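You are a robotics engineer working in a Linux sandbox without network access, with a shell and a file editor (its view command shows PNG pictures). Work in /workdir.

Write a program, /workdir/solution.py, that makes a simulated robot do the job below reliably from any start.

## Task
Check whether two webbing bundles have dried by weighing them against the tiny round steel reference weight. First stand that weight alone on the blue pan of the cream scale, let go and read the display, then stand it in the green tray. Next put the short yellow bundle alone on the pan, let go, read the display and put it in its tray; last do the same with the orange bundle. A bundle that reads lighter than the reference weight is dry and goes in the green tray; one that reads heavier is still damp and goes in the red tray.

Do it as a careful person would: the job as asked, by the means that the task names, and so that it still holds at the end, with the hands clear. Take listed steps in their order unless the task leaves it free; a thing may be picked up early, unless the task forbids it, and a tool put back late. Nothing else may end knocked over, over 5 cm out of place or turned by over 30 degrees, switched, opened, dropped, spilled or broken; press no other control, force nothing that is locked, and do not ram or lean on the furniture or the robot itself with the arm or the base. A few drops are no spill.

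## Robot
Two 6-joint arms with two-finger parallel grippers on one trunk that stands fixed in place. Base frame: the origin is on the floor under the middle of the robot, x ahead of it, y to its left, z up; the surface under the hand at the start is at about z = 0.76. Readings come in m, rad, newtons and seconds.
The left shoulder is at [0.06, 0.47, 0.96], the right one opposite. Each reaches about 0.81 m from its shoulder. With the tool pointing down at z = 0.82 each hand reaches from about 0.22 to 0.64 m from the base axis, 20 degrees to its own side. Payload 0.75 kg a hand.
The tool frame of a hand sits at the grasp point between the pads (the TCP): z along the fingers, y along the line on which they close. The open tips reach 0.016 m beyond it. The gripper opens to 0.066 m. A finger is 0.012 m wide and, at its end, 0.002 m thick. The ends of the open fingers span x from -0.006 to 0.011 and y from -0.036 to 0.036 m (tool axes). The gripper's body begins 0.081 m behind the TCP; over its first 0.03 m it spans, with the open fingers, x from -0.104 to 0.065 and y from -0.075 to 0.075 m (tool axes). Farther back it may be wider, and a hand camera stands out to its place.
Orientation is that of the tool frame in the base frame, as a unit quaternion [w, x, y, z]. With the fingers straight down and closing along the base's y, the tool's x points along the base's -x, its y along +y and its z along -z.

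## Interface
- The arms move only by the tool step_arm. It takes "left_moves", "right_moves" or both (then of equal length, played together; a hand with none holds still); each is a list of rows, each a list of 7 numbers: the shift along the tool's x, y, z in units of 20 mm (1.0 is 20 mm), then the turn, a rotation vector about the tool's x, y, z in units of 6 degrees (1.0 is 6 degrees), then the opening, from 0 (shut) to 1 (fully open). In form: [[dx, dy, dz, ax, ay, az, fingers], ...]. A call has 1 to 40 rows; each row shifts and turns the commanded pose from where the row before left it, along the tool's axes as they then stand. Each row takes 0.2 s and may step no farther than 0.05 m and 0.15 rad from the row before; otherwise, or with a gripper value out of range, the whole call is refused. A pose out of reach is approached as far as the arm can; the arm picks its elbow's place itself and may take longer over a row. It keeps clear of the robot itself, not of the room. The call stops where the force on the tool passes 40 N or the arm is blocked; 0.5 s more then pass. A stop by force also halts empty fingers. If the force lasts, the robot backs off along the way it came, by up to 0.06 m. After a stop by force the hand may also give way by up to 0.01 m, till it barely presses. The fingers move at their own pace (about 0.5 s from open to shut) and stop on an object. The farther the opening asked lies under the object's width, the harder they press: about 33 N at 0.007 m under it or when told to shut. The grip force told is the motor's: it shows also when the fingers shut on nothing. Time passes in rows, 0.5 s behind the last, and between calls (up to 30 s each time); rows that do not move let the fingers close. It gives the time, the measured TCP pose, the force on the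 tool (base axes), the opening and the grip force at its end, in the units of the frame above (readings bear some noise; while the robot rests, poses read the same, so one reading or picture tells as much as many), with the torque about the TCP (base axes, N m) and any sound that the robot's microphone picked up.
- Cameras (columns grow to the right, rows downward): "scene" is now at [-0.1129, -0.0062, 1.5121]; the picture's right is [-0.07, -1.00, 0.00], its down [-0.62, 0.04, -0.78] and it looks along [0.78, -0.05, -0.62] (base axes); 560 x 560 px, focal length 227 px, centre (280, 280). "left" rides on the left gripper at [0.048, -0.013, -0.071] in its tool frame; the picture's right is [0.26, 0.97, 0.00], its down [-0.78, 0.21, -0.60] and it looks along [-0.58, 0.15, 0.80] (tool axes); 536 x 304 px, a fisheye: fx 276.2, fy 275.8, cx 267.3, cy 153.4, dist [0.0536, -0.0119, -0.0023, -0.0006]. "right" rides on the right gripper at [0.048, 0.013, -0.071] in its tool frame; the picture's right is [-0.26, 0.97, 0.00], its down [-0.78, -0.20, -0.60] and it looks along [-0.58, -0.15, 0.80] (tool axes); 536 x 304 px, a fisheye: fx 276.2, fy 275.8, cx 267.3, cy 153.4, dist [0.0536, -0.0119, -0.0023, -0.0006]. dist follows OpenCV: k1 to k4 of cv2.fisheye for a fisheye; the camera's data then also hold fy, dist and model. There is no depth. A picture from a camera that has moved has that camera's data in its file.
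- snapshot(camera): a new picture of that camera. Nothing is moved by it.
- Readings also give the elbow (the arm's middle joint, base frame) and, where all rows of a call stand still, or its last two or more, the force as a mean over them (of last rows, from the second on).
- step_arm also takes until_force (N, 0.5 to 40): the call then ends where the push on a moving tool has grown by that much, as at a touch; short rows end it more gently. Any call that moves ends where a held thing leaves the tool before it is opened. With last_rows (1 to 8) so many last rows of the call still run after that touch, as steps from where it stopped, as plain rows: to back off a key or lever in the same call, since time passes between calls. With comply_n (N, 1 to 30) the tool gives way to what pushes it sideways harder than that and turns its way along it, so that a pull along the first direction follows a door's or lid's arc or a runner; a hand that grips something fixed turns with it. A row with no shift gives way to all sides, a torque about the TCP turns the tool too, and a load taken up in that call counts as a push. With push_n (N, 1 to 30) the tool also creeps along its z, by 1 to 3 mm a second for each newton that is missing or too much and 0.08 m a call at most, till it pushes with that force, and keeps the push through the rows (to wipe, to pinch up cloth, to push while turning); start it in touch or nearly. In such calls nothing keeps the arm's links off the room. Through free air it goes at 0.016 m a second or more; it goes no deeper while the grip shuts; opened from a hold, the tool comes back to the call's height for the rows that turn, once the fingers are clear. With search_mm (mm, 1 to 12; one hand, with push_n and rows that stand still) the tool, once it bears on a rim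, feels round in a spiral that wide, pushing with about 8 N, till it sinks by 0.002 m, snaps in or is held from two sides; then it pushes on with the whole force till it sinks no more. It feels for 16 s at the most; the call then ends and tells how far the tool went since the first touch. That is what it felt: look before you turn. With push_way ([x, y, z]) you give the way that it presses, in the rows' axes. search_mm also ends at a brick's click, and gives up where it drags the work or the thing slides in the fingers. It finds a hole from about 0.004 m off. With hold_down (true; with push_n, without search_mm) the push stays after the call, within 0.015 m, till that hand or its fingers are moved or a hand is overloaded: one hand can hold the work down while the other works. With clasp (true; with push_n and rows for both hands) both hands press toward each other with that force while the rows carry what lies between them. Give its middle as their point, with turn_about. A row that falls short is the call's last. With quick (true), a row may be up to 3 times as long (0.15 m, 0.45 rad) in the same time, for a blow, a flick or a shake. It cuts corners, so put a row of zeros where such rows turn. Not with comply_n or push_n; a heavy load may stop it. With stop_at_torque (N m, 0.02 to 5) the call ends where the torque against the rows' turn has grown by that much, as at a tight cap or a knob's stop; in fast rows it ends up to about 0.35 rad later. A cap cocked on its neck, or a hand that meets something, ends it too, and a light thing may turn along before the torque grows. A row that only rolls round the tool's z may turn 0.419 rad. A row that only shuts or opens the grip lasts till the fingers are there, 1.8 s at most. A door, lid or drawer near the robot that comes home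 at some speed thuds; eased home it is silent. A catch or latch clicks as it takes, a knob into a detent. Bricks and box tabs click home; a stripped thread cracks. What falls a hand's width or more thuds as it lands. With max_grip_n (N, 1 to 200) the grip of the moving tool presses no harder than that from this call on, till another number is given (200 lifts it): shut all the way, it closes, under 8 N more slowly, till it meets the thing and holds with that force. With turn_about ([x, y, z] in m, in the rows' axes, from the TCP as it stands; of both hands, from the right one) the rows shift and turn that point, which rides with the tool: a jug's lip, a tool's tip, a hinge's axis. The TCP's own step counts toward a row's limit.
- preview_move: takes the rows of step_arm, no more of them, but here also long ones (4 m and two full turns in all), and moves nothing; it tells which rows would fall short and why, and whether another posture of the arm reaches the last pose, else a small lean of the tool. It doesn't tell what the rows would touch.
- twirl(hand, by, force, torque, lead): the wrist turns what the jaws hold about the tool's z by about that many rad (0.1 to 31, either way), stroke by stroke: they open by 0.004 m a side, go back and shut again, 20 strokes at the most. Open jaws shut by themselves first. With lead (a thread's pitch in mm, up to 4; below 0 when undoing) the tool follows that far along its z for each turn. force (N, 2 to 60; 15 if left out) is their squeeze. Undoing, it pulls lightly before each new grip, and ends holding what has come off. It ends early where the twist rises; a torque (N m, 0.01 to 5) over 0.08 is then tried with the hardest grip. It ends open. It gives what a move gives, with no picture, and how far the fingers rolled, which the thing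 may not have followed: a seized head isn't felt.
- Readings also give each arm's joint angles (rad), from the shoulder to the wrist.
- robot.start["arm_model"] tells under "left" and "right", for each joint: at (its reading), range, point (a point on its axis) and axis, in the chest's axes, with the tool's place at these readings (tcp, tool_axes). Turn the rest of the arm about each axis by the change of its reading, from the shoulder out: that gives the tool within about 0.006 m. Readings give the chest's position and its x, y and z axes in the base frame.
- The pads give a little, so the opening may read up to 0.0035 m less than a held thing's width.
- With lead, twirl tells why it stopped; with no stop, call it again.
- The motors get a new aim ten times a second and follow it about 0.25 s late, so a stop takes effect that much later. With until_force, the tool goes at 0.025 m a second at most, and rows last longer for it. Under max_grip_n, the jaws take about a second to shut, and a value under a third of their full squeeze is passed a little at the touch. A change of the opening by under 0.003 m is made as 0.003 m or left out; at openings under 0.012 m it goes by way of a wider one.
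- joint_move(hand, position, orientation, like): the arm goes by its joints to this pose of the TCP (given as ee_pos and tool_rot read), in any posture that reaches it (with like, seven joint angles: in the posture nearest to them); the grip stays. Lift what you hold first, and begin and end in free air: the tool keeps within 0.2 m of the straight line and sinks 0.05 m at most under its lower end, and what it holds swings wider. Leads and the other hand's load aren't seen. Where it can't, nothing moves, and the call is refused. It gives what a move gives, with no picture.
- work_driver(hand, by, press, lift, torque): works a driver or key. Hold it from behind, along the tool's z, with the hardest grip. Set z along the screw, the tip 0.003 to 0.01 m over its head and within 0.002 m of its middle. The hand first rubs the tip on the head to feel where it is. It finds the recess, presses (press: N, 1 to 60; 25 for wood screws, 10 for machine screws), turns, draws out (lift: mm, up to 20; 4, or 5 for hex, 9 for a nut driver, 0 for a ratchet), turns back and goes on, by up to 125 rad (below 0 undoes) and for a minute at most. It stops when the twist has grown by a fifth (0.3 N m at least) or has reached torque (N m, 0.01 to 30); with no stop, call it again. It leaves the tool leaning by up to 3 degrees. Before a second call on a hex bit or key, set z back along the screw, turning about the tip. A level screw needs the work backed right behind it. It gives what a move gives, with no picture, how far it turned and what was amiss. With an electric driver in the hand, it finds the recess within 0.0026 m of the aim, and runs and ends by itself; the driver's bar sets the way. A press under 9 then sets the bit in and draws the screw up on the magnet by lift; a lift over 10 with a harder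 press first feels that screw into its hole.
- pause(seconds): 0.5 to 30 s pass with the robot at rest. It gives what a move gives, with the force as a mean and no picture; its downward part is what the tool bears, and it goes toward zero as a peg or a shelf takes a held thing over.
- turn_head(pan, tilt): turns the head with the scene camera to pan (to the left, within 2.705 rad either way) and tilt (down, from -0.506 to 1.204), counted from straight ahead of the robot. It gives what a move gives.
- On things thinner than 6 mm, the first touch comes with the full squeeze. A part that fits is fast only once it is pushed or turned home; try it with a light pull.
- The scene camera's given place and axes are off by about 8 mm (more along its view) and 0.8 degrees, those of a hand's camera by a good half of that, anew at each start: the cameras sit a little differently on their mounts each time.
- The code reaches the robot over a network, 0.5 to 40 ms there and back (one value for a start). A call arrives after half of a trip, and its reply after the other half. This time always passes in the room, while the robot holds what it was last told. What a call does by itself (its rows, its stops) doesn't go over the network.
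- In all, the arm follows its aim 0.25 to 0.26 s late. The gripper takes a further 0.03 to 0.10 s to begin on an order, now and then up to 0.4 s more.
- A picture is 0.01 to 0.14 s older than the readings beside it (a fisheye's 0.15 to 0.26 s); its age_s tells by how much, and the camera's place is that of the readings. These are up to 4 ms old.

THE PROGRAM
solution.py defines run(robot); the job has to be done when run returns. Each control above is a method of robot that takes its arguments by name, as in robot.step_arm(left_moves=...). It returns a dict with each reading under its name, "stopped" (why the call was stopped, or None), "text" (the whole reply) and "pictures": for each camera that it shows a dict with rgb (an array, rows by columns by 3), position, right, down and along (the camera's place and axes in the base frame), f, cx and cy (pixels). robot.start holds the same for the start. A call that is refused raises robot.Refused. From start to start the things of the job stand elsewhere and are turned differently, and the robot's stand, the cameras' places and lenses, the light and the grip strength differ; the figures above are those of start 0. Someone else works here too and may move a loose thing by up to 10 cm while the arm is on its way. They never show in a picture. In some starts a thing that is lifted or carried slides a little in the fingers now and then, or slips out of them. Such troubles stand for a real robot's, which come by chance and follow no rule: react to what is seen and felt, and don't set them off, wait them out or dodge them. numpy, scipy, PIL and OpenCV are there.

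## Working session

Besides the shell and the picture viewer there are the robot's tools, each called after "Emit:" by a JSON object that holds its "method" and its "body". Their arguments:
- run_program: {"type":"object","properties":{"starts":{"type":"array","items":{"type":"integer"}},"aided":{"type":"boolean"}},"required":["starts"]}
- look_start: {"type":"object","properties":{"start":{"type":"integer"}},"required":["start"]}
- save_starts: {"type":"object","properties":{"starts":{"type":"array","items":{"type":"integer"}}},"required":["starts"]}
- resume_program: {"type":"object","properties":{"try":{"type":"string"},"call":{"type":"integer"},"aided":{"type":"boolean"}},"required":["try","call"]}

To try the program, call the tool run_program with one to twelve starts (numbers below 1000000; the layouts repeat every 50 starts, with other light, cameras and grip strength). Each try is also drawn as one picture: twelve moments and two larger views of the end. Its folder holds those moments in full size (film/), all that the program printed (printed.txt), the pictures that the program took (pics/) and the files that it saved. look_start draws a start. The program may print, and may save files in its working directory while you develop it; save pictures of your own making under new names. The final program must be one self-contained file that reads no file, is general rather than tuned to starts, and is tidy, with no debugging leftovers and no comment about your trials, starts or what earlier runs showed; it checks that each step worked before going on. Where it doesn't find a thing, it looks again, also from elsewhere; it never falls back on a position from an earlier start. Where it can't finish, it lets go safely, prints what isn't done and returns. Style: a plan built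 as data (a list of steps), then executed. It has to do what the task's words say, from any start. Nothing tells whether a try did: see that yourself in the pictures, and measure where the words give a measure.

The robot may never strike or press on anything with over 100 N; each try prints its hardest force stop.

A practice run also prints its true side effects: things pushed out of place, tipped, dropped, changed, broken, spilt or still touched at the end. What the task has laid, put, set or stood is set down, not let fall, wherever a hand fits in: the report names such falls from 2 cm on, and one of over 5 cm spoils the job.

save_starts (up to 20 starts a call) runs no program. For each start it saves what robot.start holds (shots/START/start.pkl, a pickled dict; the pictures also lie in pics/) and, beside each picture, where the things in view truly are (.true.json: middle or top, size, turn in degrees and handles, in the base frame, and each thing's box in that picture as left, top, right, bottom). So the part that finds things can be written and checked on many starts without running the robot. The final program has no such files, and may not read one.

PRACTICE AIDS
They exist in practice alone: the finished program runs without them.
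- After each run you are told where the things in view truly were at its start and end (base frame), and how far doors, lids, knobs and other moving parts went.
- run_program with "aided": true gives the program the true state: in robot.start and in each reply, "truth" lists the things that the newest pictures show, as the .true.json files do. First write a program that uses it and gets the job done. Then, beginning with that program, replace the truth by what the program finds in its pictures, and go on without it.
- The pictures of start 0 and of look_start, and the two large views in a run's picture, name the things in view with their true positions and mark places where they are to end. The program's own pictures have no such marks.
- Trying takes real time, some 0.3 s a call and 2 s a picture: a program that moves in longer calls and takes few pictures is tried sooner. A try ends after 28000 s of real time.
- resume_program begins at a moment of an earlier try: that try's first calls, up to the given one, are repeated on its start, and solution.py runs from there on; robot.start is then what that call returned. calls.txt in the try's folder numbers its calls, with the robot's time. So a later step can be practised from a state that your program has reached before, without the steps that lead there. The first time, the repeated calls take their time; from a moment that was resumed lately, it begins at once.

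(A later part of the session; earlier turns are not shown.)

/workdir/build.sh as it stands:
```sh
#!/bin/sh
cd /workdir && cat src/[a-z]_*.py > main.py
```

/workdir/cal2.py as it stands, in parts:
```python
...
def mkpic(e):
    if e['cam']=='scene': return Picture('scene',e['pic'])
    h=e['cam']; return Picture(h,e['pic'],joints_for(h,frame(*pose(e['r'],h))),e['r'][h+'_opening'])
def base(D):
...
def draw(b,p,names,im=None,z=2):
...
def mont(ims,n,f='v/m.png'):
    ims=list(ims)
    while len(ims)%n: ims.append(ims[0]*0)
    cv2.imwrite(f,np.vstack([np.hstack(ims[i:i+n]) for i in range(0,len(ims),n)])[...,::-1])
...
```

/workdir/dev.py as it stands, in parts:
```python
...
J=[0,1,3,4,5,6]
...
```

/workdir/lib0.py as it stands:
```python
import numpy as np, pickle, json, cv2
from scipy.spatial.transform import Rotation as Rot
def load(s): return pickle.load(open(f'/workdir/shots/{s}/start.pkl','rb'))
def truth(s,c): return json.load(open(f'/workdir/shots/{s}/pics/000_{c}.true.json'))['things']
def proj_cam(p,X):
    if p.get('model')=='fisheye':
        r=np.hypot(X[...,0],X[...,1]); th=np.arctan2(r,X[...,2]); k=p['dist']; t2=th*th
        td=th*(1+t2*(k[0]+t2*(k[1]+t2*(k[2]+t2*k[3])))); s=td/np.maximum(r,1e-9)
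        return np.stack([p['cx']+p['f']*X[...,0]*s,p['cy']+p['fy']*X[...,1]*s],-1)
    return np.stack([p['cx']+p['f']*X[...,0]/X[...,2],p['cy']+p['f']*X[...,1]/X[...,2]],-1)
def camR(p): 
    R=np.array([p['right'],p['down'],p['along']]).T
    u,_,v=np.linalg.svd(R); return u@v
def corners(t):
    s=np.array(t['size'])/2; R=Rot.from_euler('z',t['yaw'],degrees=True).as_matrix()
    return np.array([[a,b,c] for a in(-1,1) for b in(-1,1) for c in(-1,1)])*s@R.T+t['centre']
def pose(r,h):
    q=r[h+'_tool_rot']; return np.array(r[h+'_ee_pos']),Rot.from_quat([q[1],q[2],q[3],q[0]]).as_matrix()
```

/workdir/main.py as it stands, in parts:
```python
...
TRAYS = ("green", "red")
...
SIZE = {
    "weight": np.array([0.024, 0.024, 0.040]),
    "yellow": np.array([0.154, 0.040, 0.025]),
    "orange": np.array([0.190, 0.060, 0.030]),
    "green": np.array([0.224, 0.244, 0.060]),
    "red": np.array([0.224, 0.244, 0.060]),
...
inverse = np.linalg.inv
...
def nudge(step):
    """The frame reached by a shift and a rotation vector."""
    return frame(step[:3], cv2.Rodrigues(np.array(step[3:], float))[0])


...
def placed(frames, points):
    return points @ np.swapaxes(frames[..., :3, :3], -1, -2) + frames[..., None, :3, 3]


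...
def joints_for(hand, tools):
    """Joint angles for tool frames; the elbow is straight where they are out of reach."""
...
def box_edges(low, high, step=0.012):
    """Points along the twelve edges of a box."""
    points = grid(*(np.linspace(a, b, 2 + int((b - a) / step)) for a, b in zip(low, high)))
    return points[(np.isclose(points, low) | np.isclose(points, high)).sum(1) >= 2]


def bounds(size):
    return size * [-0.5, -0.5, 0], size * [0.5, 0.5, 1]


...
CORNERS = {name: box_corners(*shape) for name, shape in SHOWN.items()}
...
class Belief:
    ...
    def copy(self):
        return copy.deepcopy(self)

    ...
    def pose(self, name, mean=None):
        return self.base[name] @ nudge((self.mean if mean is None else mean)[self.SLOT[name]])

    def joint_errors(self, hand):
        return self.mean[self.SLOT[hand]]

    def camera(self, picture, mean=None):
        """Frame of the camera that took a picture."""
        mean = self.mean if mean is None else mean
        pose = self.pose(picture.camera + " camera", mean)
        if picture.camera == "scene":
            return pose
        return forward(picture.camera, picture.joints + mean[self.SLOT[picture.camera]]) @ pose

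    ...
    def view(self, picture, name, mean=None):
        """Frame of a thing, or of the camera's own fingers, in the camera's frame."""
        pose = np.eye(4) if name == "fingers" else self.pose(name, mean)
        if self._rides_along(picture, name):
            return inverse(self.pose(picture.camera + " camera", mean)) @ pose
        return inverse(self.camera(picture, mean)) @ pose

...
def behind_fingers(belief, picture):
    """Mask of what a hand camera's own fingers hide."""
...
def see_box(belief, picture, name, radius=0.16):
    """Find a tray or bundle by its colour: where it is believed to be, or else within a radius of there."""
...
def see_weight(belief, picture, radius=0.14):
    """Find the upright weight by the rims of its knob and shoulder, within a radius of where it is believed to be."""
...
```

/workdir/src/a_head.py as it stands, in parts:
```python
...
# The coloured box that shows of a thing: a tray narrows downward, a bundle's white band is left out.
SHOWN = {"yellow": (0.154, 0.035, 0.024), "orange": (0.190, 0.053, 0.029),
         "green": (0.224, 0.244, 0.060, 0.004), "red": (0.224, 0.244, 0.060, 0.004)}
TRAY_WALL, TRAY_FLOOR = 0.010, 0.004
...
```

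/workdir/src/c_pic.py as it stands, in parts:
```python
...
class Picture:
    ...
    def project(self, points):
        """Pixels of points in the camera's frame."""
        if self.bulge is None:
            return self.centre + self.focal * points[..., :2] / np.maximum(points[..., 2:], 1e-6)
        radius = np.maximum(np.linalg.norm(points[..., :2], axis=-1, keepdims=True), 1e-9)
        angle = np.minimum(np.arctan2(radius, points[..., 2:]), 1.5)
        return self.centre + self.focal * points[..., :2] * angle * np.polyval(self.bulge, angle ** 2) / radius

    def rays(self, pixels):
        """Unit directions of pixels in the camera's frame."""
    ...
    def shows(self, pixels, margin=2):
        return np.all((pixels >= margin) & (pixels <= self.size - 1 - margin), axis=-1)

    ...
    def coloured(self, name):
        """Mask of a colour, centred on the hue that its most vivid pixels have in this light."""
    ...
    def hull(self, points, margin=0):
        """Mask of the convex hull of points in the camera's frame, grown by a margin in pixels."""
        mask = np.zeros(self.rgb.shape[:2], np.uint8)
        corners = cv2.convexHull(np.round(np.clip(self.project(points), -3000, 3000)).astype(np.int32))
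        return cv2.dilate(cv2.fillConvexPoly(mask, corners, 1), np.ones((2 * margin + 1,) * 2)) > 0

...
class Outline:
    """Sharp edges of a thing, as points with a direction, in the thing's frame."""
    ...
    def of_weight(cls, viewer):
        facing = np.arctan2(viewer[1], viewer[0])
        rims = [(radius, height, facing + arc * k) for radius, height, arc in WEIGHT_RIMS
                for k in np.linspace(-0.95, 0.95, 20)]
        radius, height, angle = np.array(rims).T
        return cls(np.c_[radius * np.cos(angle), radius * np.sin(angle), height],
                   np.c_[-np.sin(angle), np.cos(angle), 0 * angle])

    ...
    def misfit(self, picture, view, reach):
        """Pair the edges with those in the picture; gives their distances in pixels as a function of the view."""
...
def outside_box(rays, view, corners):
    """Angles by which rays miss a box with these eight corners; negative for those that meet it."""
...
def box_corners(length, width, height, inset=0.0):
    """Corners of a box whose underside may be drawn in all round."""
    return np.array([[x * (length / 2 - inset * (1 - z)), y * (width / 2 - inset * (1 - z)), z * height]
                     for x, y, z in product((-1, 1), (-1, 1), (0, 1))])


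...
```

View /workdir/v/m.png

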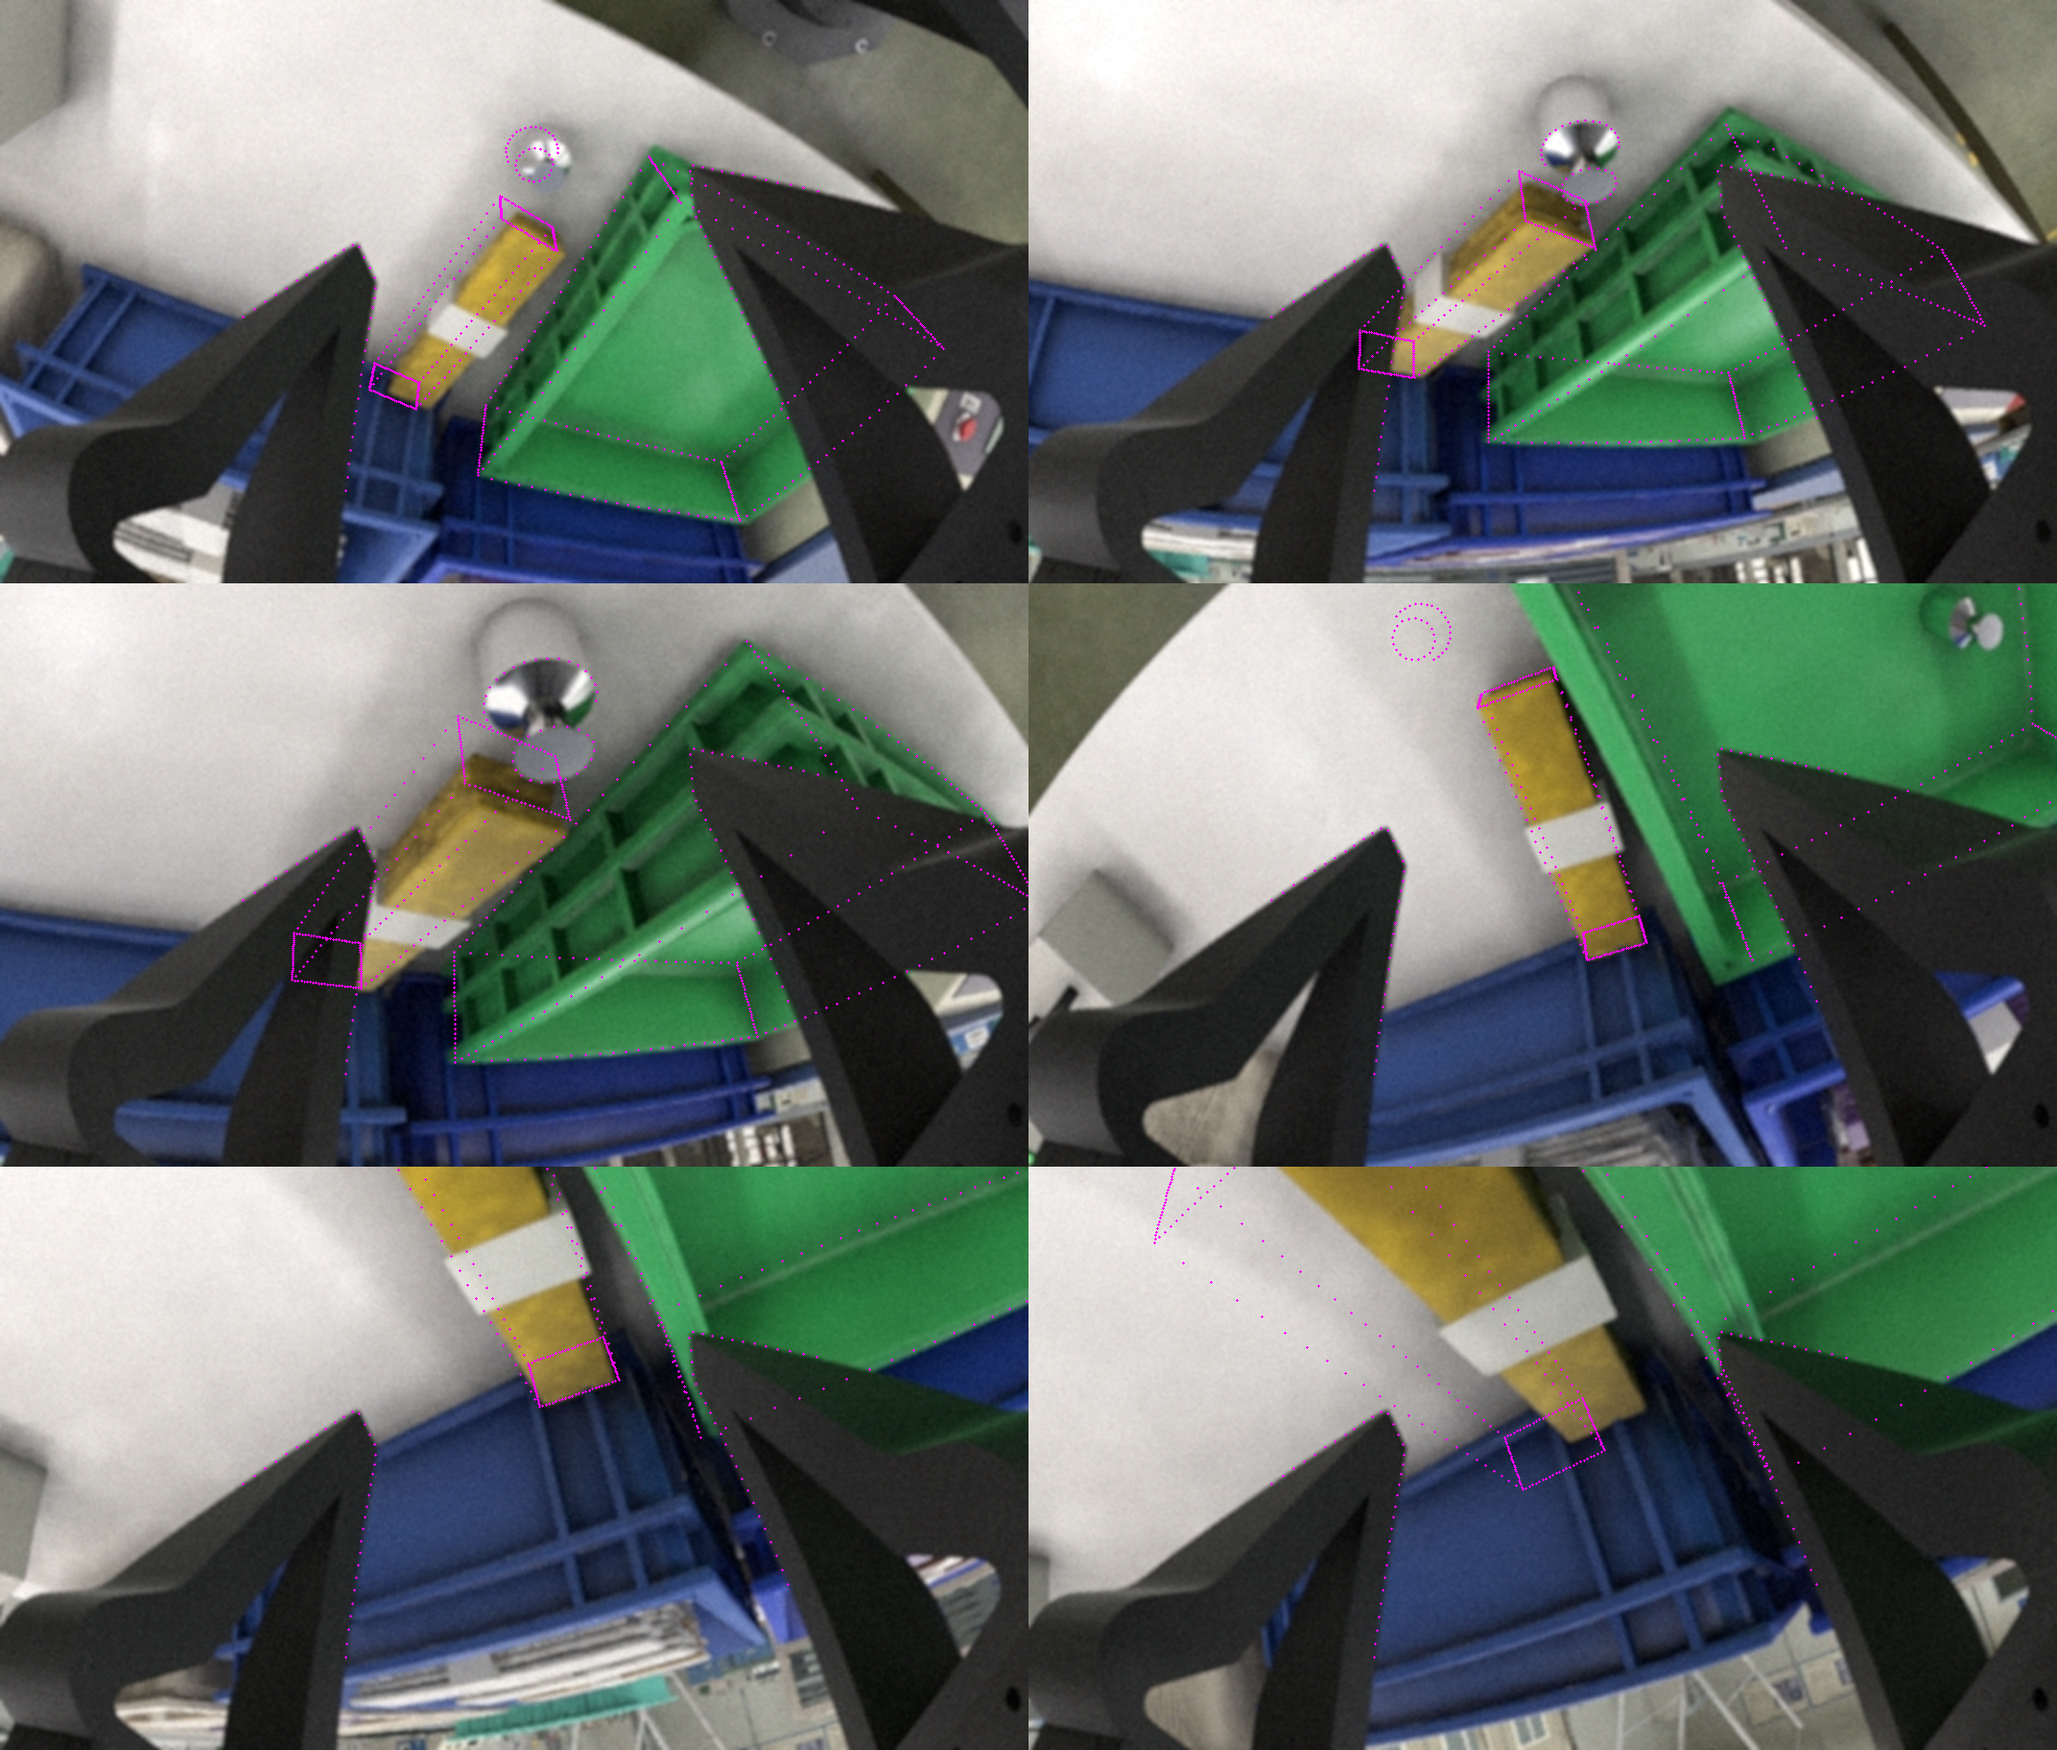

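```bash
cd /workdir && cat > cal3.py <<'EOF'
from cal2 import *
from scipy.optimize import least_squares
from scipy.sparse import lil_matrix
def rim_of(b,p,n,m=14):
    hidden=behind_fingers(b,p)
    count,labels,stats,_=cv2.connectedComponentsWithStats(p.coloured(n)*~hidden)
    near=p.hull(placed(b.view(p,n),box_edges(*bounds(SIZE[n]))),m)
    patch=np.isin(labels,[k for k in range(1,count) if stats[k,4]>60 and near[labels==k].mean()>.6])
    if not patch.any(): return None
    rim=np.vstack(cv2.findContours(patch.astype(np.uint8),cv2.RETR_EXTERNAL,cv2.CHAIN_APPROX_NONE)[0])[:,0]
    rim=rim[p.shows(rim)&~hidden[rim[:,1],rim[:,0]]]
    return rim[::len(rim)//150+1] if len(rim)>25 else None
obs=[]
for run in ['007_start2','007_start3','006_start1']:
    D=pickle.load(open(f'runs/{run}/log.pkl','rb')); b0=base(D)
    for e in D['log']:
        if e['kind']=='snap' and e['cam']!='scene' and (e['tag'] in('tray','o0','o1') or e['tag'] in('w0','w1','w2') and run!='007_start2'):
            p=mkpic(e); tray='green' if p.camera=='right' else 'red'; b=see_box(b0,p,tray)
            if b is None: continue
            o=dict(p=p,cam=b.camera(p),b=b,rims={})
            for n in (tray,'yellow' if tray=='green' else 'orange'):
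                r=rim_of(b,p,n)
                if r is not None: o['rims'][n]=p.rays(r)
            if e['tag'][0]=='w':
                bw=b0.copy(); r=see_weight(bw,p)
                if r: o['w']=r
            obs.append(o)
print(len(obs),[list(o['rims'])+['w']*('w' in o) for o in obs])
sh0=np.array([.004,.154,.035,.024,0,.19,.053,.029,0,0,.06])
def corners(n,s):
    if n in TRAYS: return box_corners(.224+s[9],.244+s[9],s[10],s[0])
    return box_corners(*(s[1:5] if n=='yellow' else s[5:9]))
def res1(o,x,s):
    C=inverse(o['cam']@nudge(x)); out=[x/[.02,.02,.02,.1,.1,.1]]
    for n,r in o['rims'].items(): out.append(outside_box(r,C@o['b'].pose(n),corners(n,s))*276+.3)
    if 'w' in o:
        if 'wf' not in o: V=o['w'].view(o['p'],'weight'); o['wf']=Outline.of_weight(inverse(V)[:3,3]).misfit(o['p'],V,2)
        out.append(o['wf'](C@o['b'].pose('weight')))
    return np.concatenate(out)
n=len(obs); x=np.r_[sh0,np.zeros(6*n)]; K=len(sh0)
res=lambda x: np.concatenate([res1(o,x[K+6*i:K+6+6*i],x[:K]) for i,o in enumerate(obs)]+[(x[9:11]-sh0[9:11])/.0001])
L=[len(res1(o,np.zeros(6),sh0)) for o in obs]; S=lil_matrix((sum(L)+2,len(x))); S[:,:K]=1; a=0
for i,l in enumerate(L): S[a:a+l,K+6*i:K+6+6*i]=1; a+=l
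from scipy.optimize._numdiff import approx_derivative
for sc in (4,4,2,2,1,1,1,.7,.7,.7,.7):
    r=res(x); J=approx_derivative(res,x,method='2-point',abs_step=1e-6,sparsity=S.tocsr()).toarray(); w=1/(1+(r/sc)**2)
    x=x-np.linalg.solve(J.T@(w[:,None]*J)+1e2*np.eye(len(x)),J.T@(w*r)); print(x[:K]*1000,np.median(np.abs(r)))
ims=[]
for nme in ['green','red','yellow','orange']: CORNERS[nme]=corners(nme,x[:K])
for i,o in enumerate(obs):
    b=o['b']; p=o['p']; b.mean[b.SLOT[p.camera]]=joints_for(p.camera,o['cam']@nudge(x[K+6*i:K+6+6*i])@inverse(b.pose(p.camera+' camera')))-p.joints
    print(p.camera[0],np.round(p.joints,1),np.round(b.joint_errors(p.camera)*1000))
    if 'w' in o or i%9==3: ims.append(draw(b,p,list(o['rims'])+['weight']))
mont(ims[-6:],2)
pickle.dump([(o['b'],o['p']) for o in obs],open('v/obs.pkl','wb'))
EOF
python cal3.py
```

```text
left tray [-0.0939 -3.6955  2.0944  0.4699  0.279   1.5464]
right tray [ 0.5621 -2.2189 -4.1787  2.029  -1.7956 -0.2371]
left tray [-0.6822 -1.1604  0.2509  1.3418 -0.4574 -0.9975]
right tray [-2.1585 -2.6961 -1.9783  0.9017 -0.8381 -3.6332]
left red [ 3.9926 -2.9667 -6.1919  1.9126  1.0116  7.9739]
right green [-1.4205 -3.5474  0.644   0.8073 -0.9749  9.496 ]
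44 [['green', 'yellow'], ['green', 'yellow'], ['green', 'yellow'], ['green'], ['green'], ['green', 'yellow'], ['green', 'yellow'], ['green', 'yellow'], ['green', 'yellow'], ['green', 'yellow'], ['green', 'yellow'], ['red', 'orange'], ['red', 'orange'], ['red', 'orange'], ['red', 'orange'], ['red', 'orange'], ['red', 'orange'], ['red'], ['red'], ['red'], ['red'], ['green', 'yellow'], ['green', 'yellow'], ['green', 'yellow'], ['green'], ['green'], ['green', 'yellow'], ['green', 'yellow'], ['green', 'yellow'], ['green', 'yellow'], ['green', 'yellow'], ['red', 'orange'], ['red', 'orange'], ['red'], ['red', 'orange'], ['red', 'orange'], ['red', 'orange'], ['red'], ['red'], ['green', 'yellow'], ['green', 'yellow', 'w'], ['green', 'yellow', 'w'], ['green', 'yellow', 'w'], ['red', 'orange']]
[ -1.2829 151.0698  28.5392  21.636    2.0204 186.119   46.6392  21.7608  -2.7494   0.9748  60.1962] 3.9783430339505195
[ -1.5183 151.4081  28.3183  21.6999   2.4912 191.296   46.8403  19.316   -2.91     3.528   60.1705] 1.9255726869737158
[ -0.8428 151.0459  29.3679  22.027    2.5643 191.3856  46.6978  19.9652  -3.1733   6.6583  60.0979] 1.7653088113765651
[ -0.4015 150.9162  30.3465  22.2697   2.6548 191.8638  47.19    20.1504  -2.9865   8.5059  60.0589] 1.4294571282318091
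[ -0.1219 150.7025  31.1557  22.5304   2.528  192.0829  47.9131  20.3526  -2.65     9.6025  60.0372] 1.2403101347253327
[  0.1167 150.4665  31.6202  22.699    2.3404 192.7143  49.0784  20.2162  -1.9713  10.3782  60.0078] 1.0947592336632839
[  0.305  150.2823  31.8542  22.8469   2.2063 193.1854  50.1347  20.0941  -1.3133  10.9223  59.9964] 0.9736167255199628
[  0.4119 150.1857  32.0881  22.9202   2.1356 193.2618  50.7829  20.1491  -0.8847  11.1807  60.0016] 0.8944027616648873
[  0.432  150.1509  32.2534  22.9665   2.1055 192.7624  50.5838  20.5352  -1.0171  11.299   59.9954] 0.8488426486091982
[  0.4459 150.1254  32.361   23.0038   2.0935 192.4485  50.511   20.8443  -1.0282  11.3942  59.9951] 0.8093685516283582
[  0.4651 150.1126  32.441   23.0366   2.0981 192.2352  50.4899  21.0805  -0.9937  11.4854  59.9937] 0.7916703114495092
r [ 0.6  0.   1.7 -0.   1.5  0.6] [-63. -23.  17.  68.  27. -67.]
r [ 0.9 -0.2  2.2 -0.3  1.1  1. ] [-65.  -6.  -6.  87.  20. -74.]
r [ 0.4  0.   1.8 -0.   1.3 -0.3] [-18.  -5.  11.  57.  -2.  21.]
r [ 0.3  0.1  1.7 -0.   1.4 -1.3] [-21.  11. -13.  60.  26.  10.]
r [-0.1  0.2  1.9  0.5  1.2 -1.8] [  0.  11. -39.  27.  42.  11.]
r [ 0.6  0.2  1.5 -0.   1.4  1.3] [-47.  13. -16.  65.  35. -78.]
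r [ 0.5  0.2  1.8 -0.   1.2  0.1] [ -10.  -92.  133.   47. -106.  -37.]
r [0.5 0.2 1.8 0.  1.1 0.1] [-31.  13. -19.  58.  37. -30.]
r [0.5 0.2 1.8 0.  1.2 0.1] [-12. -55.  70.  49. -34. -45.]
r [0.4 0.2 1.7 0.  1.2 0. ] [ -8. -89. 126.  55. -80. -60.]
r [0.4 0.3 1.7 0.  1.2 0. ] [-34.  17. -45.  58.  60. -22.]
l [-0.4  0.2  1.5  0.   1.5 -0.4] [  1. -95. 122.   1. -64. -53.]
l [-0.6 -0.2  2.1  0.2  1.  -0.7] [ 17.   1.  -5. -21.  11. -43.]
l [-0.2  0.2  1.6  0.   1.4  0.5] [ -1. -10.  20. -12. -24. -92.]
l [-0.2  0.3  1.4  0.   1.5  1.4] [  4.   7.  -3. -18.  -1. -78.]
l [ 0.2  0.4  1.5 -0.4  1.3  1.9] [-23. -10.  -2.  18.  -7. -91.]
l [-0.4  0.4  1.3 -0.   1.5 -1.1] [ 22.  -0.   3. -15.  -8. -20.]
l [-0.3  0.1  2.2 -0.   0.5  0.1] [ -14.    1.  -14.   26.   16. -128.]
l [-0.3  0.4  1.5  0.   1.3  0. ] [  12. -142.  200.  -24. -144.    9.]
l [-0.3  0.4  1.6  0.1  1.3  0. ] [ -9. -64.  87.  -6. -69. -58.]
l [-0.3  0.3  1.6  0.   1.3  0. ] [ -0.   4.  -3.  -2.  -1. -65.]
r [0.6 0.  1.7 0.  1.5 0.6] [-20. -40.  47.  33. -40.  48.]
r [ 0.9 -0.2  2.1 -0.3  1.1  1. ] [-29. -13.  -1.  58. -13.  27.]
r [ 0.4  0.   1.8 -0.   1.4 -0.4] [ 13.  -9.   5.  30. -24. 121.]
r [ 0.3  0.1  1.6  0.   1.4 -1.3] [  7. -12.  18.  24. -29.  88.]
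r [-0.1  0.2  1.9  0.5  1.2 -1.8] [  3. -15.  -1.   7. -14.  69.]
r [ 0.6  0.2  1.5 -0.   1.4  1.3] [-51.  42. -79.  71.  57.  -3.]
r [ 0.6 -0.1  2.4 -0.2  0.5  0.4] [  8. -29.  19.  18. -15.  96.]
r [0.5 0.2 1.8 0.  1.1 0.1] [  8. -73. 101.  22. -95.  38.]
r [0.5 0.2 1.8 0.  1.2 0.1] [  37. -118.  159.   -2. -138.   47.]
r [0.4 0.3 1.7 0.  1.2 0. ] [-10. -22.  24.  32. -34.  52.]
l [-0.4  0.2  1.5  0.   1.5 -0.4] [  8. -39.  40.   1.  26. -65.]
l [-0.6 -0.2  2.1  0.2  1.  -0.7] [  1. -16.  -2. -38.  77.  28.]
l [-0.2  0.2  1.6 -0.   1.4  0.5] [ -12.    6.  -10.    1.   23. -116.]
l [-0.2  0.3  1.4 -0.   1.5  1.4] [ -14.    2.   -1.    4.   19. -111.]
l [ 0.2  0.4  1.5 -0.4  1.3  1.9] [ -37.  -39.   26.   29.   -9. -108.]
l [-0.4  0.4  1.3 -0.   1.5 -1.1] [ 31. -18.  34. -16.  -5.   8.]
l [-0.3  0.4  1.6  0.1  1.2  0. ] [  0. -50.  59. -18. -26. -49.]
l [-0.3  0.3  1.6  0.   1.3  0. ] [  4.  29. -43.  -1.  49. -73.]
r [-0.1 -0.2  2.2  0.   1.1 -0.9] [-24. -14. -17.  47.  18.  52.]
r [-0.4 -0.1  2.5  0.7  0.6 -1.7] [ -5. -45.   8. -28.  -8.  99.]
r [-0.2  0.1  2.5  0.8  0.5 -1.7] [-19. -18.  27.  61. -40.  15.]
r [-0.2 -0.2  2.2  0.   1.1 -1. ] [ 52.  29. -40. -13.  57.  24.]
l [-0.2 -0.1  2.2 -0.   1.1  1.4] [   6.   15.  -23.  -40.   24. -121.]
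```

View /workdir/v/m.png

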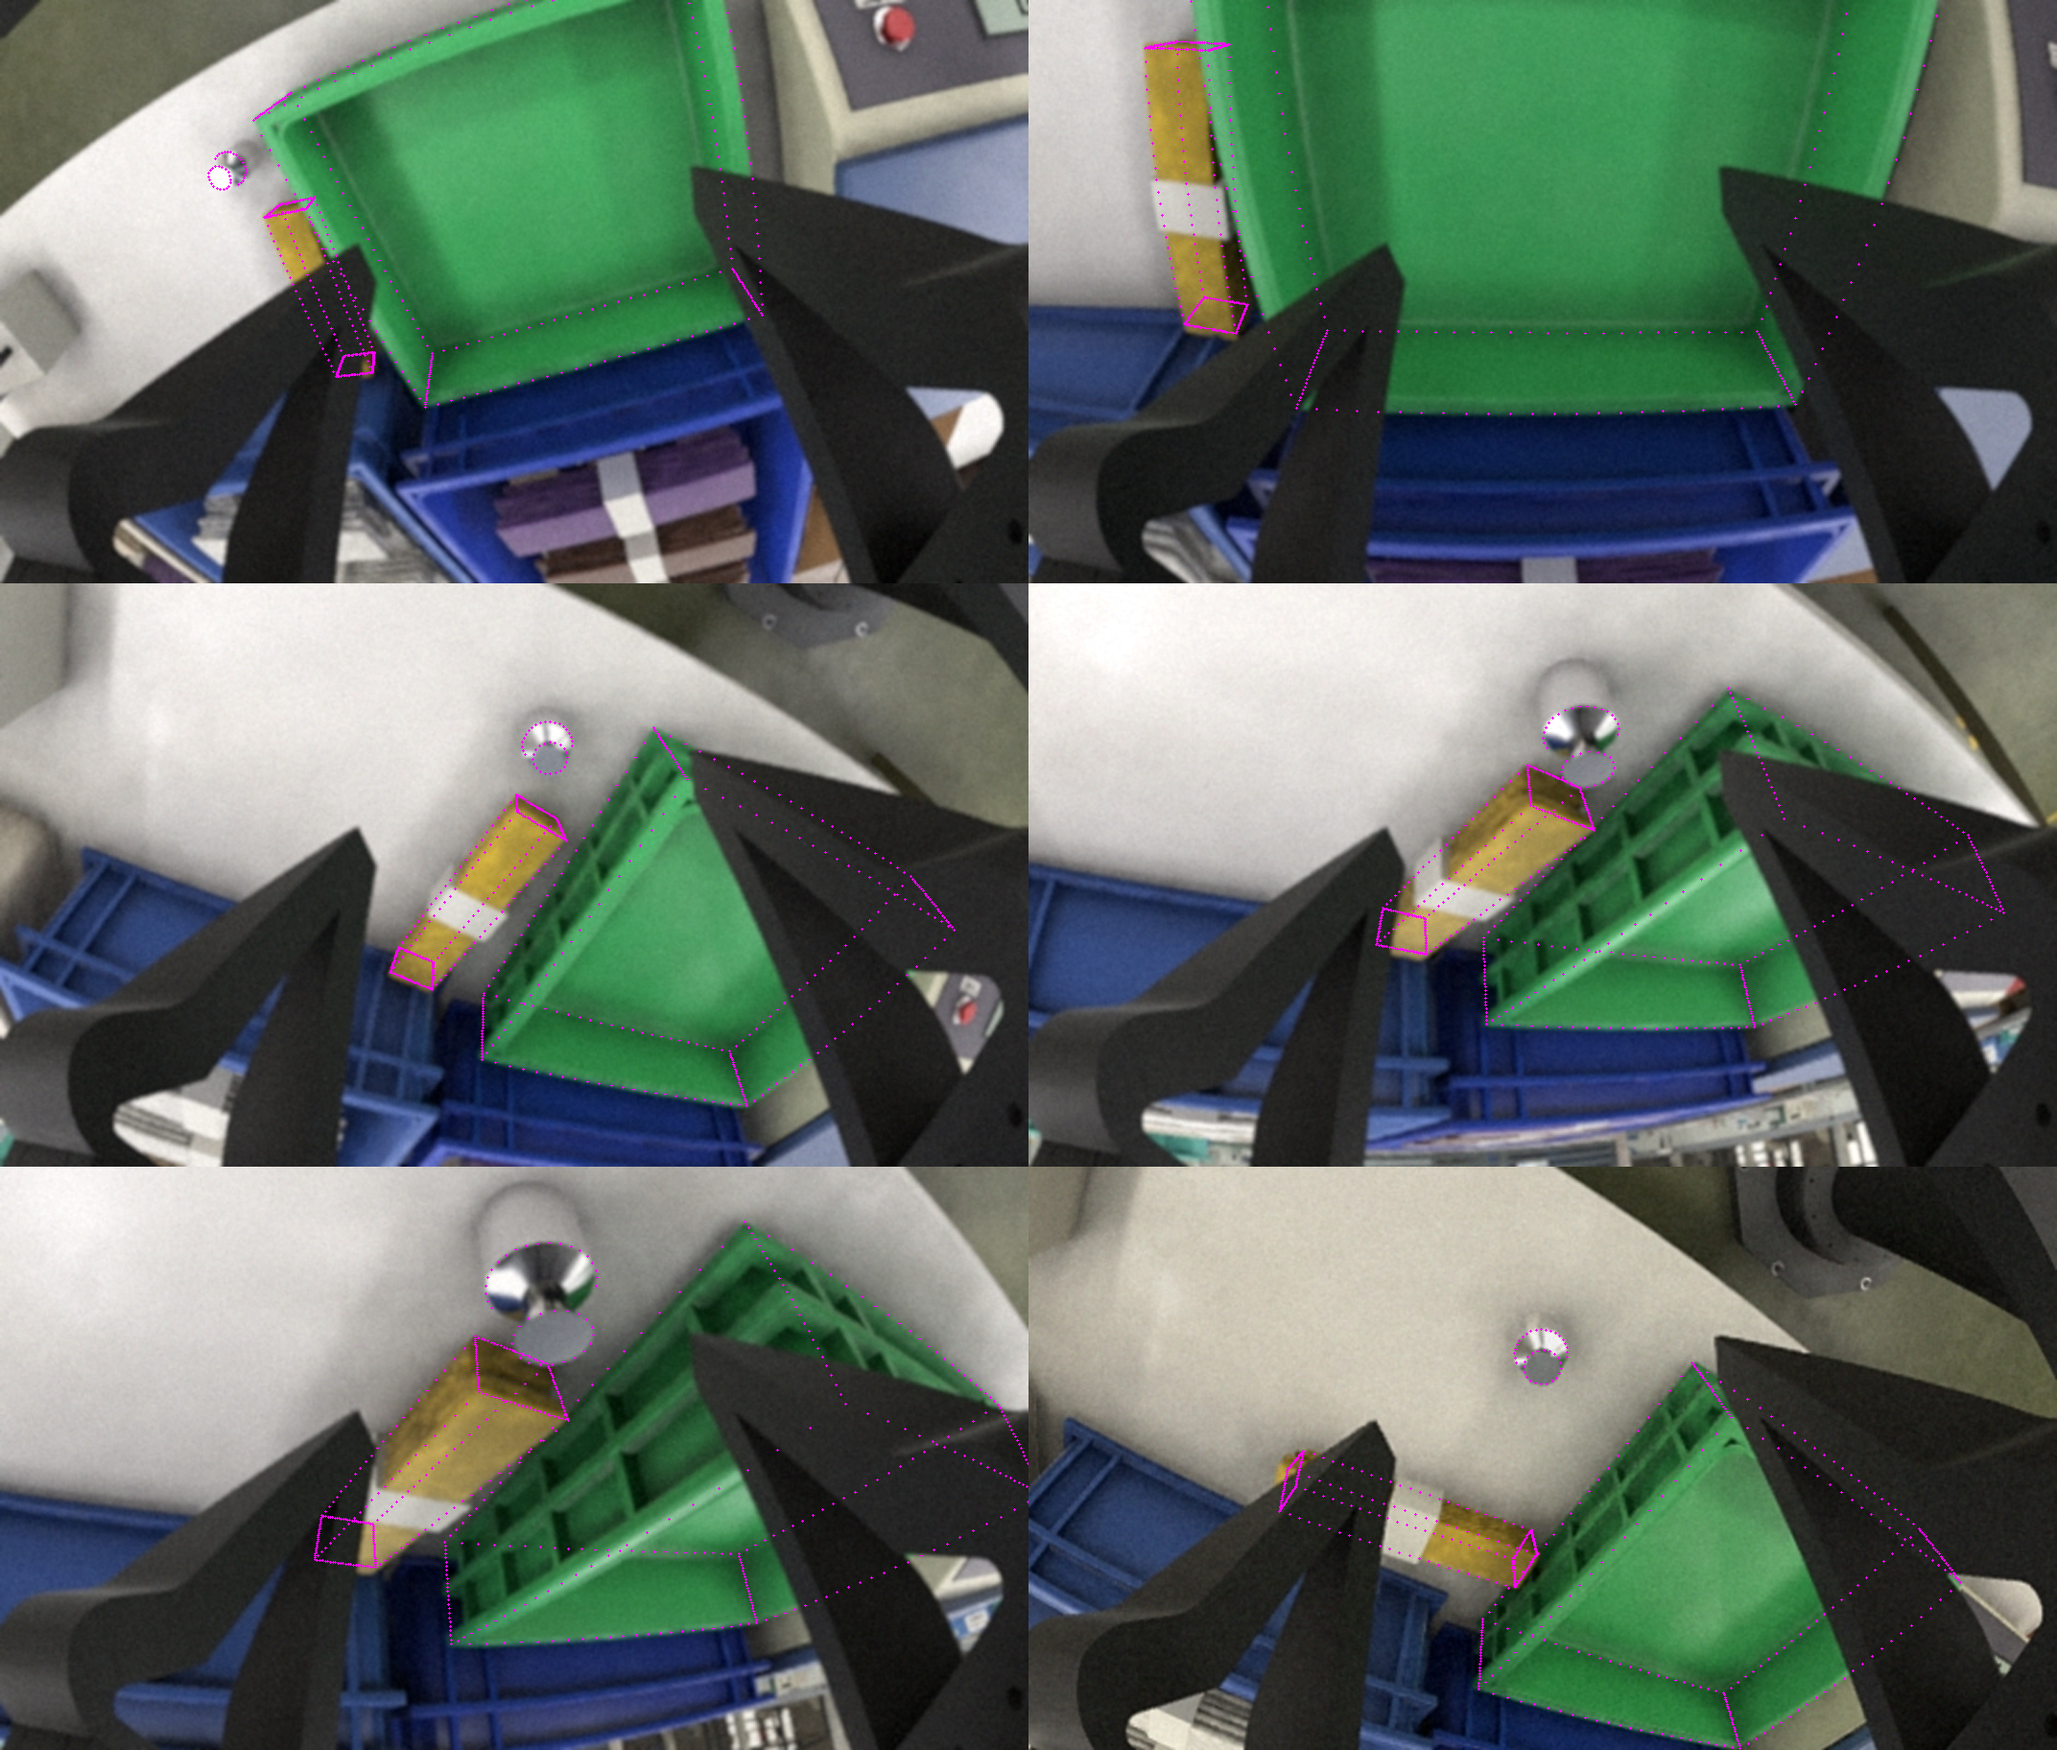

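```bash
cd /workdir && sed -i 's/"yellow": (0.154, 0.035, 0.024), "orange": (0.190, 0.053, 0.029)/"yellow": (0.151, 0.032, 0.023), "orange": (0.188, 0.051, 0.027)/; s/(0.224, 0.244, 0.060, 0.004)/(0.236, 0.256, 0.060, 0.0)/g' src/a_head.py && ./build.sh && python - <<'EOF'
s=open('cal3.py').read()
s=s.replace("sh0=np.array([.004,.154,.035,.024,0,.19,.053,.029,0,0,.06])","sh0=np.array([.151,.032,.023,0,.188,.051,.027,0,.236,.256,.06,0,.236,.256,.06,0, 0,0,0,0])")
a=s.index('def corners'); b=s.index('def res1')
s=s[:a]+'''def corners(n,s):
    k=['yellow','orange','green','red'].index(n)
    return box_corners(*s[4*k:4*k+4])+(np.r_[s[16+2*k:18+2*k],0] if k<2 else 0)
'''+s[b:]
s=s.replace("[(x[9:11]-sh0[9:11])/.0001]","[(x[[10,14]]-.06)/.00001]").replace("(4,4,2,2,1,1,1,.7,.7,.7,.7)","[4,2,2,1,1,1]+[.7]*14").replace("; print(x[:K]*1000,np.median(np.abs(r)))","\nprint(x[:K].reshape(-1,4)*1000,np.median(np.abs(r)))").replace("1e2*np.eye","1e1*np.eye")
open('cal3.py','w').write(s)
EOF
python cal3.py | tail -62
```

```text
right tray [-2.1585 -2.6961 -1.9783  0.9017 -0.8381 -3.6332]
left red [ 3.9926 -2.9667 -6.1919  1.9126  1.0116  7.9739]
right green [-1.4205 -3.5474  0.644   0.8073 -0.9749  9.496 ]
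53 [['green', 'yellow'], ['green', 'yellow'], ['green', 'yellow'], ['green'], ['green'], ['green', 'yellow'], ['green', 'yellow'], ['green', 'yellow'], ['green', 'yellow'], ['green', 'yellow'], ['green', 'yellow'], ['green', 'yellow'], ['red', 'orange'], ['red', 'orange'], ['red', 'orange'], ['red', 'orange'], ['red', 'orange'], ['red', 'orange'], ['red'], ['red'], ['red'], ['red'], ['red'], ['red'], ['green', 'yellow'], ['green', 'yellow'], ['green', 'yellow'], ['green'], ['green'], ['green', 'yellow'], ['green', 'yellow'], ['green', 'yellow'], ['green', 'yellow'], ['green', 'yellow'], ['green', 'yellow'], ['green', 'yellow'], ['red', 'orange'], ['red', 'orange'], ['red'], ['red', 'orange'], ['red', 'orange'], ['red', 'orange'], ['red'], ['red'], ['red'], ['red'], ['green', 'yellow'], ['green', 'yellow', 'w'], ['green', 'yellow', 'w'], ['green', 'yellow', 'w'], ['green', 'yellow', 'w'], ['green', 'yellow', 'w'], ['red', 'orange']]
[[153.5981  32.7068  24.2305   3.6085]
 [196.7842  56.0485  18.9983   4.002 ]
 [236.8458 257.6595  59.9998   1.6411]
 [236.5864 257.4177  59.9999  -0.4521]
 [ -0.7375   1.6992   0.4455  -1.3282]] 0.6822928011724176
r [ 0.6  0.   1.7 -0.   1.5  0.6] [-67.   0. -19.  71.  55. -60.]
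r [ 0.9 -0.2  2.2 -0.3  1.1  1. ] [-68.   2. -23.  92.  35. -73.]
r [ 0.4  0.   1.8 -0.   1.3 -0.3] [-21.  -6.   4.  61.  10.  22.]
r [ 0.3  0.1  1.7 -0.   1.4 -1.3] [-27.   9. -16.  64.  30.   2.]
r [-0.1  0.2  1.9  0.5  1.2 -1.8] [ -0.  10. -41.  25.  45.  12.]
r [ 0.6  0.2  1.5 -0.   1.4  1.3] [-54.  15. -30.  74.  49. -83.]
r [ 0.6 -0.1  2.4 -0.2  0.5  0.4] [-24.   2. -33.  71.  65.   7.]
r [ 0.5  0.2  1.8 -0.   1.2  0.1] [-15. -76. 107.  49. -81. -27.]
r [0.5 0.2 1.8 0.  1.1 0.1] [-31.   9. -16.  59.  39. -26.]
r [0.5 0.2 1.8 0.  1.2 0.1] [-16. -41.  46.  51. -12. -35.]
r [0.4 0.2 1.7 0.  1.2 0. ] [-34.  16. -18.  68.  32. -39.]
r [0.4 0.3 1.7 0.  1.2 0. ] [-36.  10. -39.  61.  59. -25.]
l [-0.4  0.2  1.5  0.   1.5 -0.4] [  4. -29.  27.   0.   2. -62.]
l [-0.6 -0.2  2.1  0.2  1.  -0.7] [ 28.  27. -48. -35.  42. -27.]
l [-0.2  0.2  1.6  0.   1.4  0.5] [  -5.  -23.   34.   -9.  -31. -102.]
l [-0.2  0.3  1.4  0.   1.5  1.4] [  7.  -1.   5. -20.  -6. -76.]
l [ 0.2  0.4  1.5 -0.4  1.3  1.9] [-15. -17.  10.  12. -14. -79.]
l [-0.4  0.4  1.3 -0.   1.5 -1.1] [  8.   4.   0.  -1.  -5. -32.]
l [-0.3  0.1  2.2 -0.   0.5  0.1] [ -13.    2.  -20.   25.   25. -128.]
l [-0.3  0.3  1.6 -0.   1.2  0. ] [   0. -153.  229.  -18. -185.  -15.]
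l [-0.3  0.4  1.5 -0.   1.3  0. ] [  1.  -8.   5.  -1.  -6. -61.]
l [-0.3  0.4  1.5  0.   1.3  0. ] [  9.  -4. -11.  -7.  16. -56.]
l [-0.3  0.4  1.6  0.1  1.3  0. ] [-10. -65.  85.  -5. -64. -60.]
l [-0.3  0.3  1.6  0.   1.3  0. ] [ -0.   3.  -7.  -2.   5. -67.]
r [0.6 0.  1.7 0.  1.5 0.6] [-16.  -8.  -1.  30.  -5.  62.]
r [ 0.9 -0.2  2.1 -0.3  1.1  1. ] [-24.   5. -27.  58.  10.  36.]
r [ 0.4  0.   1.8 -0.   1.4 -0.4] [ 25.  -2. -14.  19.  -3. 136.]
r [ 0.3  0.1  1.6  0.   1.4 -1.3] [ -0. -13.  16.  29. -25.  79.]
r [-0.1  0.2  1.9  0.5  1.2 -1.8] [  3. -16.  -3.   5. -11.  71.]
r [ 0.6  0.2  1.5 -0.   1.4  1.3] [-27.  24. -46.  48.  29.  21.]
r [ 0.6 -0.1  2.4 -0.2  0.5  0.4] [ 14. -21.  -1.   4.  10. 127.]
r [ 0.5  0.2  1.8 -0.   1.1  0.1] [  45. -120.  164.  -17. -149.   77.]
r [0.5 0.2 1.8 0.  1.1 0.1] [ 15. -59.  75.  11. -70.  61.]
r [0.5 0.2 1.8 0.  1.2 0.1] [  52. -117.  150.  -19. -126.   71.]
r [0.4 0.2 1.7 0.  1.2 0. ] [  0.  -3.   2.  26. -19.  71.]
r [0.4 0.3 1.7 0.  1.2 0. ] [-6. -5. -7. 25. -4. 69.]
l [-0.4  0.2  1.5  0.   1.5 -0.4] [ 11. -48.  45.  -2.  28. -58.]
l [-0.6 -0.2  2.1  0.2  1.  -0.7] [ 28.  55. -84. -28. 100. -42.]
l [-0.2  0.2  1.6 -0.   1.4  0.5] [ -11.   16.  -34.   -0.   48. -117.]
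l [-0.2  0.3  1.4 -0.   1.5  1.4] [ -10.   11.  -22.    3.   39. -104.]
l [ 0.2  0.4  1.5 -0.4  1.3  1.9] [-27. -28.   8.  26.  10. -93.]
l [-0.4  0.4  1.3 -0.   1.5 -1.1] [ 24.  11. -18. -13.  36.  -9.]
l [-0.3  0.1  2.2 -0.   0.5  0.1] [ -13.   17.  -53.   28.   88. -157.]
l [-0.3  0.4  1.5  0.   1.3  0. ] [ 15.  24. -60.  -7.  76. -62.]
l [-0.3  0.4  1.6  0.1  1.2  0. ] [  1. -51.  56. -19. -19. -48.]
l [-0.3  0.3  1.6  0.   1.3  0. ] [  3.  28. -45.  -1.  54. -74.]
r [-0.1 -0.2  2.2  0.   1.1 -0.9] [-29.  -8. -32.  46.  37.  46.]
r [-0.4 -0.1  2.5  0.7  0.6 -1.7] [ -1. -47.  10. -33. -13. 109.]
r [-0.2  0.1  2.5  0.8  0.5 -1.7] [-15. -20.  28.  54. -45.  28.]
r [-0.2 -0.2  2.2  0.   1.1 -1. ] [ 47.  30. -36.  -8.  51.  15.]
r [-0.4 -0.1  2.5  0.6  0.7 -1.7] [ 24.   7. -17. -25.  29. -21.]
r [-0.3  0.1  2.4  0.7  0.5 -1.7] [ 13.  10. -13.   2.  22. -45.]
l [-0.2 -0.1  2.2 -0.   1.1  1.4] [   5.   10.  -23.  -37.   30. -130.]
```

```bash
cd /workdir && cat >> cal3.py <<'EOF'
ims=[]
for i in [1,7,19,31,37,48]:
    o=obs[i]; p=o['p']; C=inverse(o['cam']@nudge(x[K+6*i:K+6+6*i])); im=cv2.resize(p.rgb,None,fx=2,fy=2)
    for nme,r in o['rims'].items():
        e=outside_box(r,C@o['b'].pose(nme),corners(nme,x[:K]))*276+.3
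        for (u,v),k in zip(p.project(r),e):
            col=(255,255,255) if abs(k)<.7 else (255,0,255) if k>2 else (255,160,255) if k>0 else (0,0,0) if k<-2 else (0,255,255)
            cv2.circle(im,(int(2*u+1),int(2*v+1)),3,col,-1)
    ims.append(im)
mont(ims,2)
EOF
python cal3.py >/dev/null
```

```text
(no output)
```

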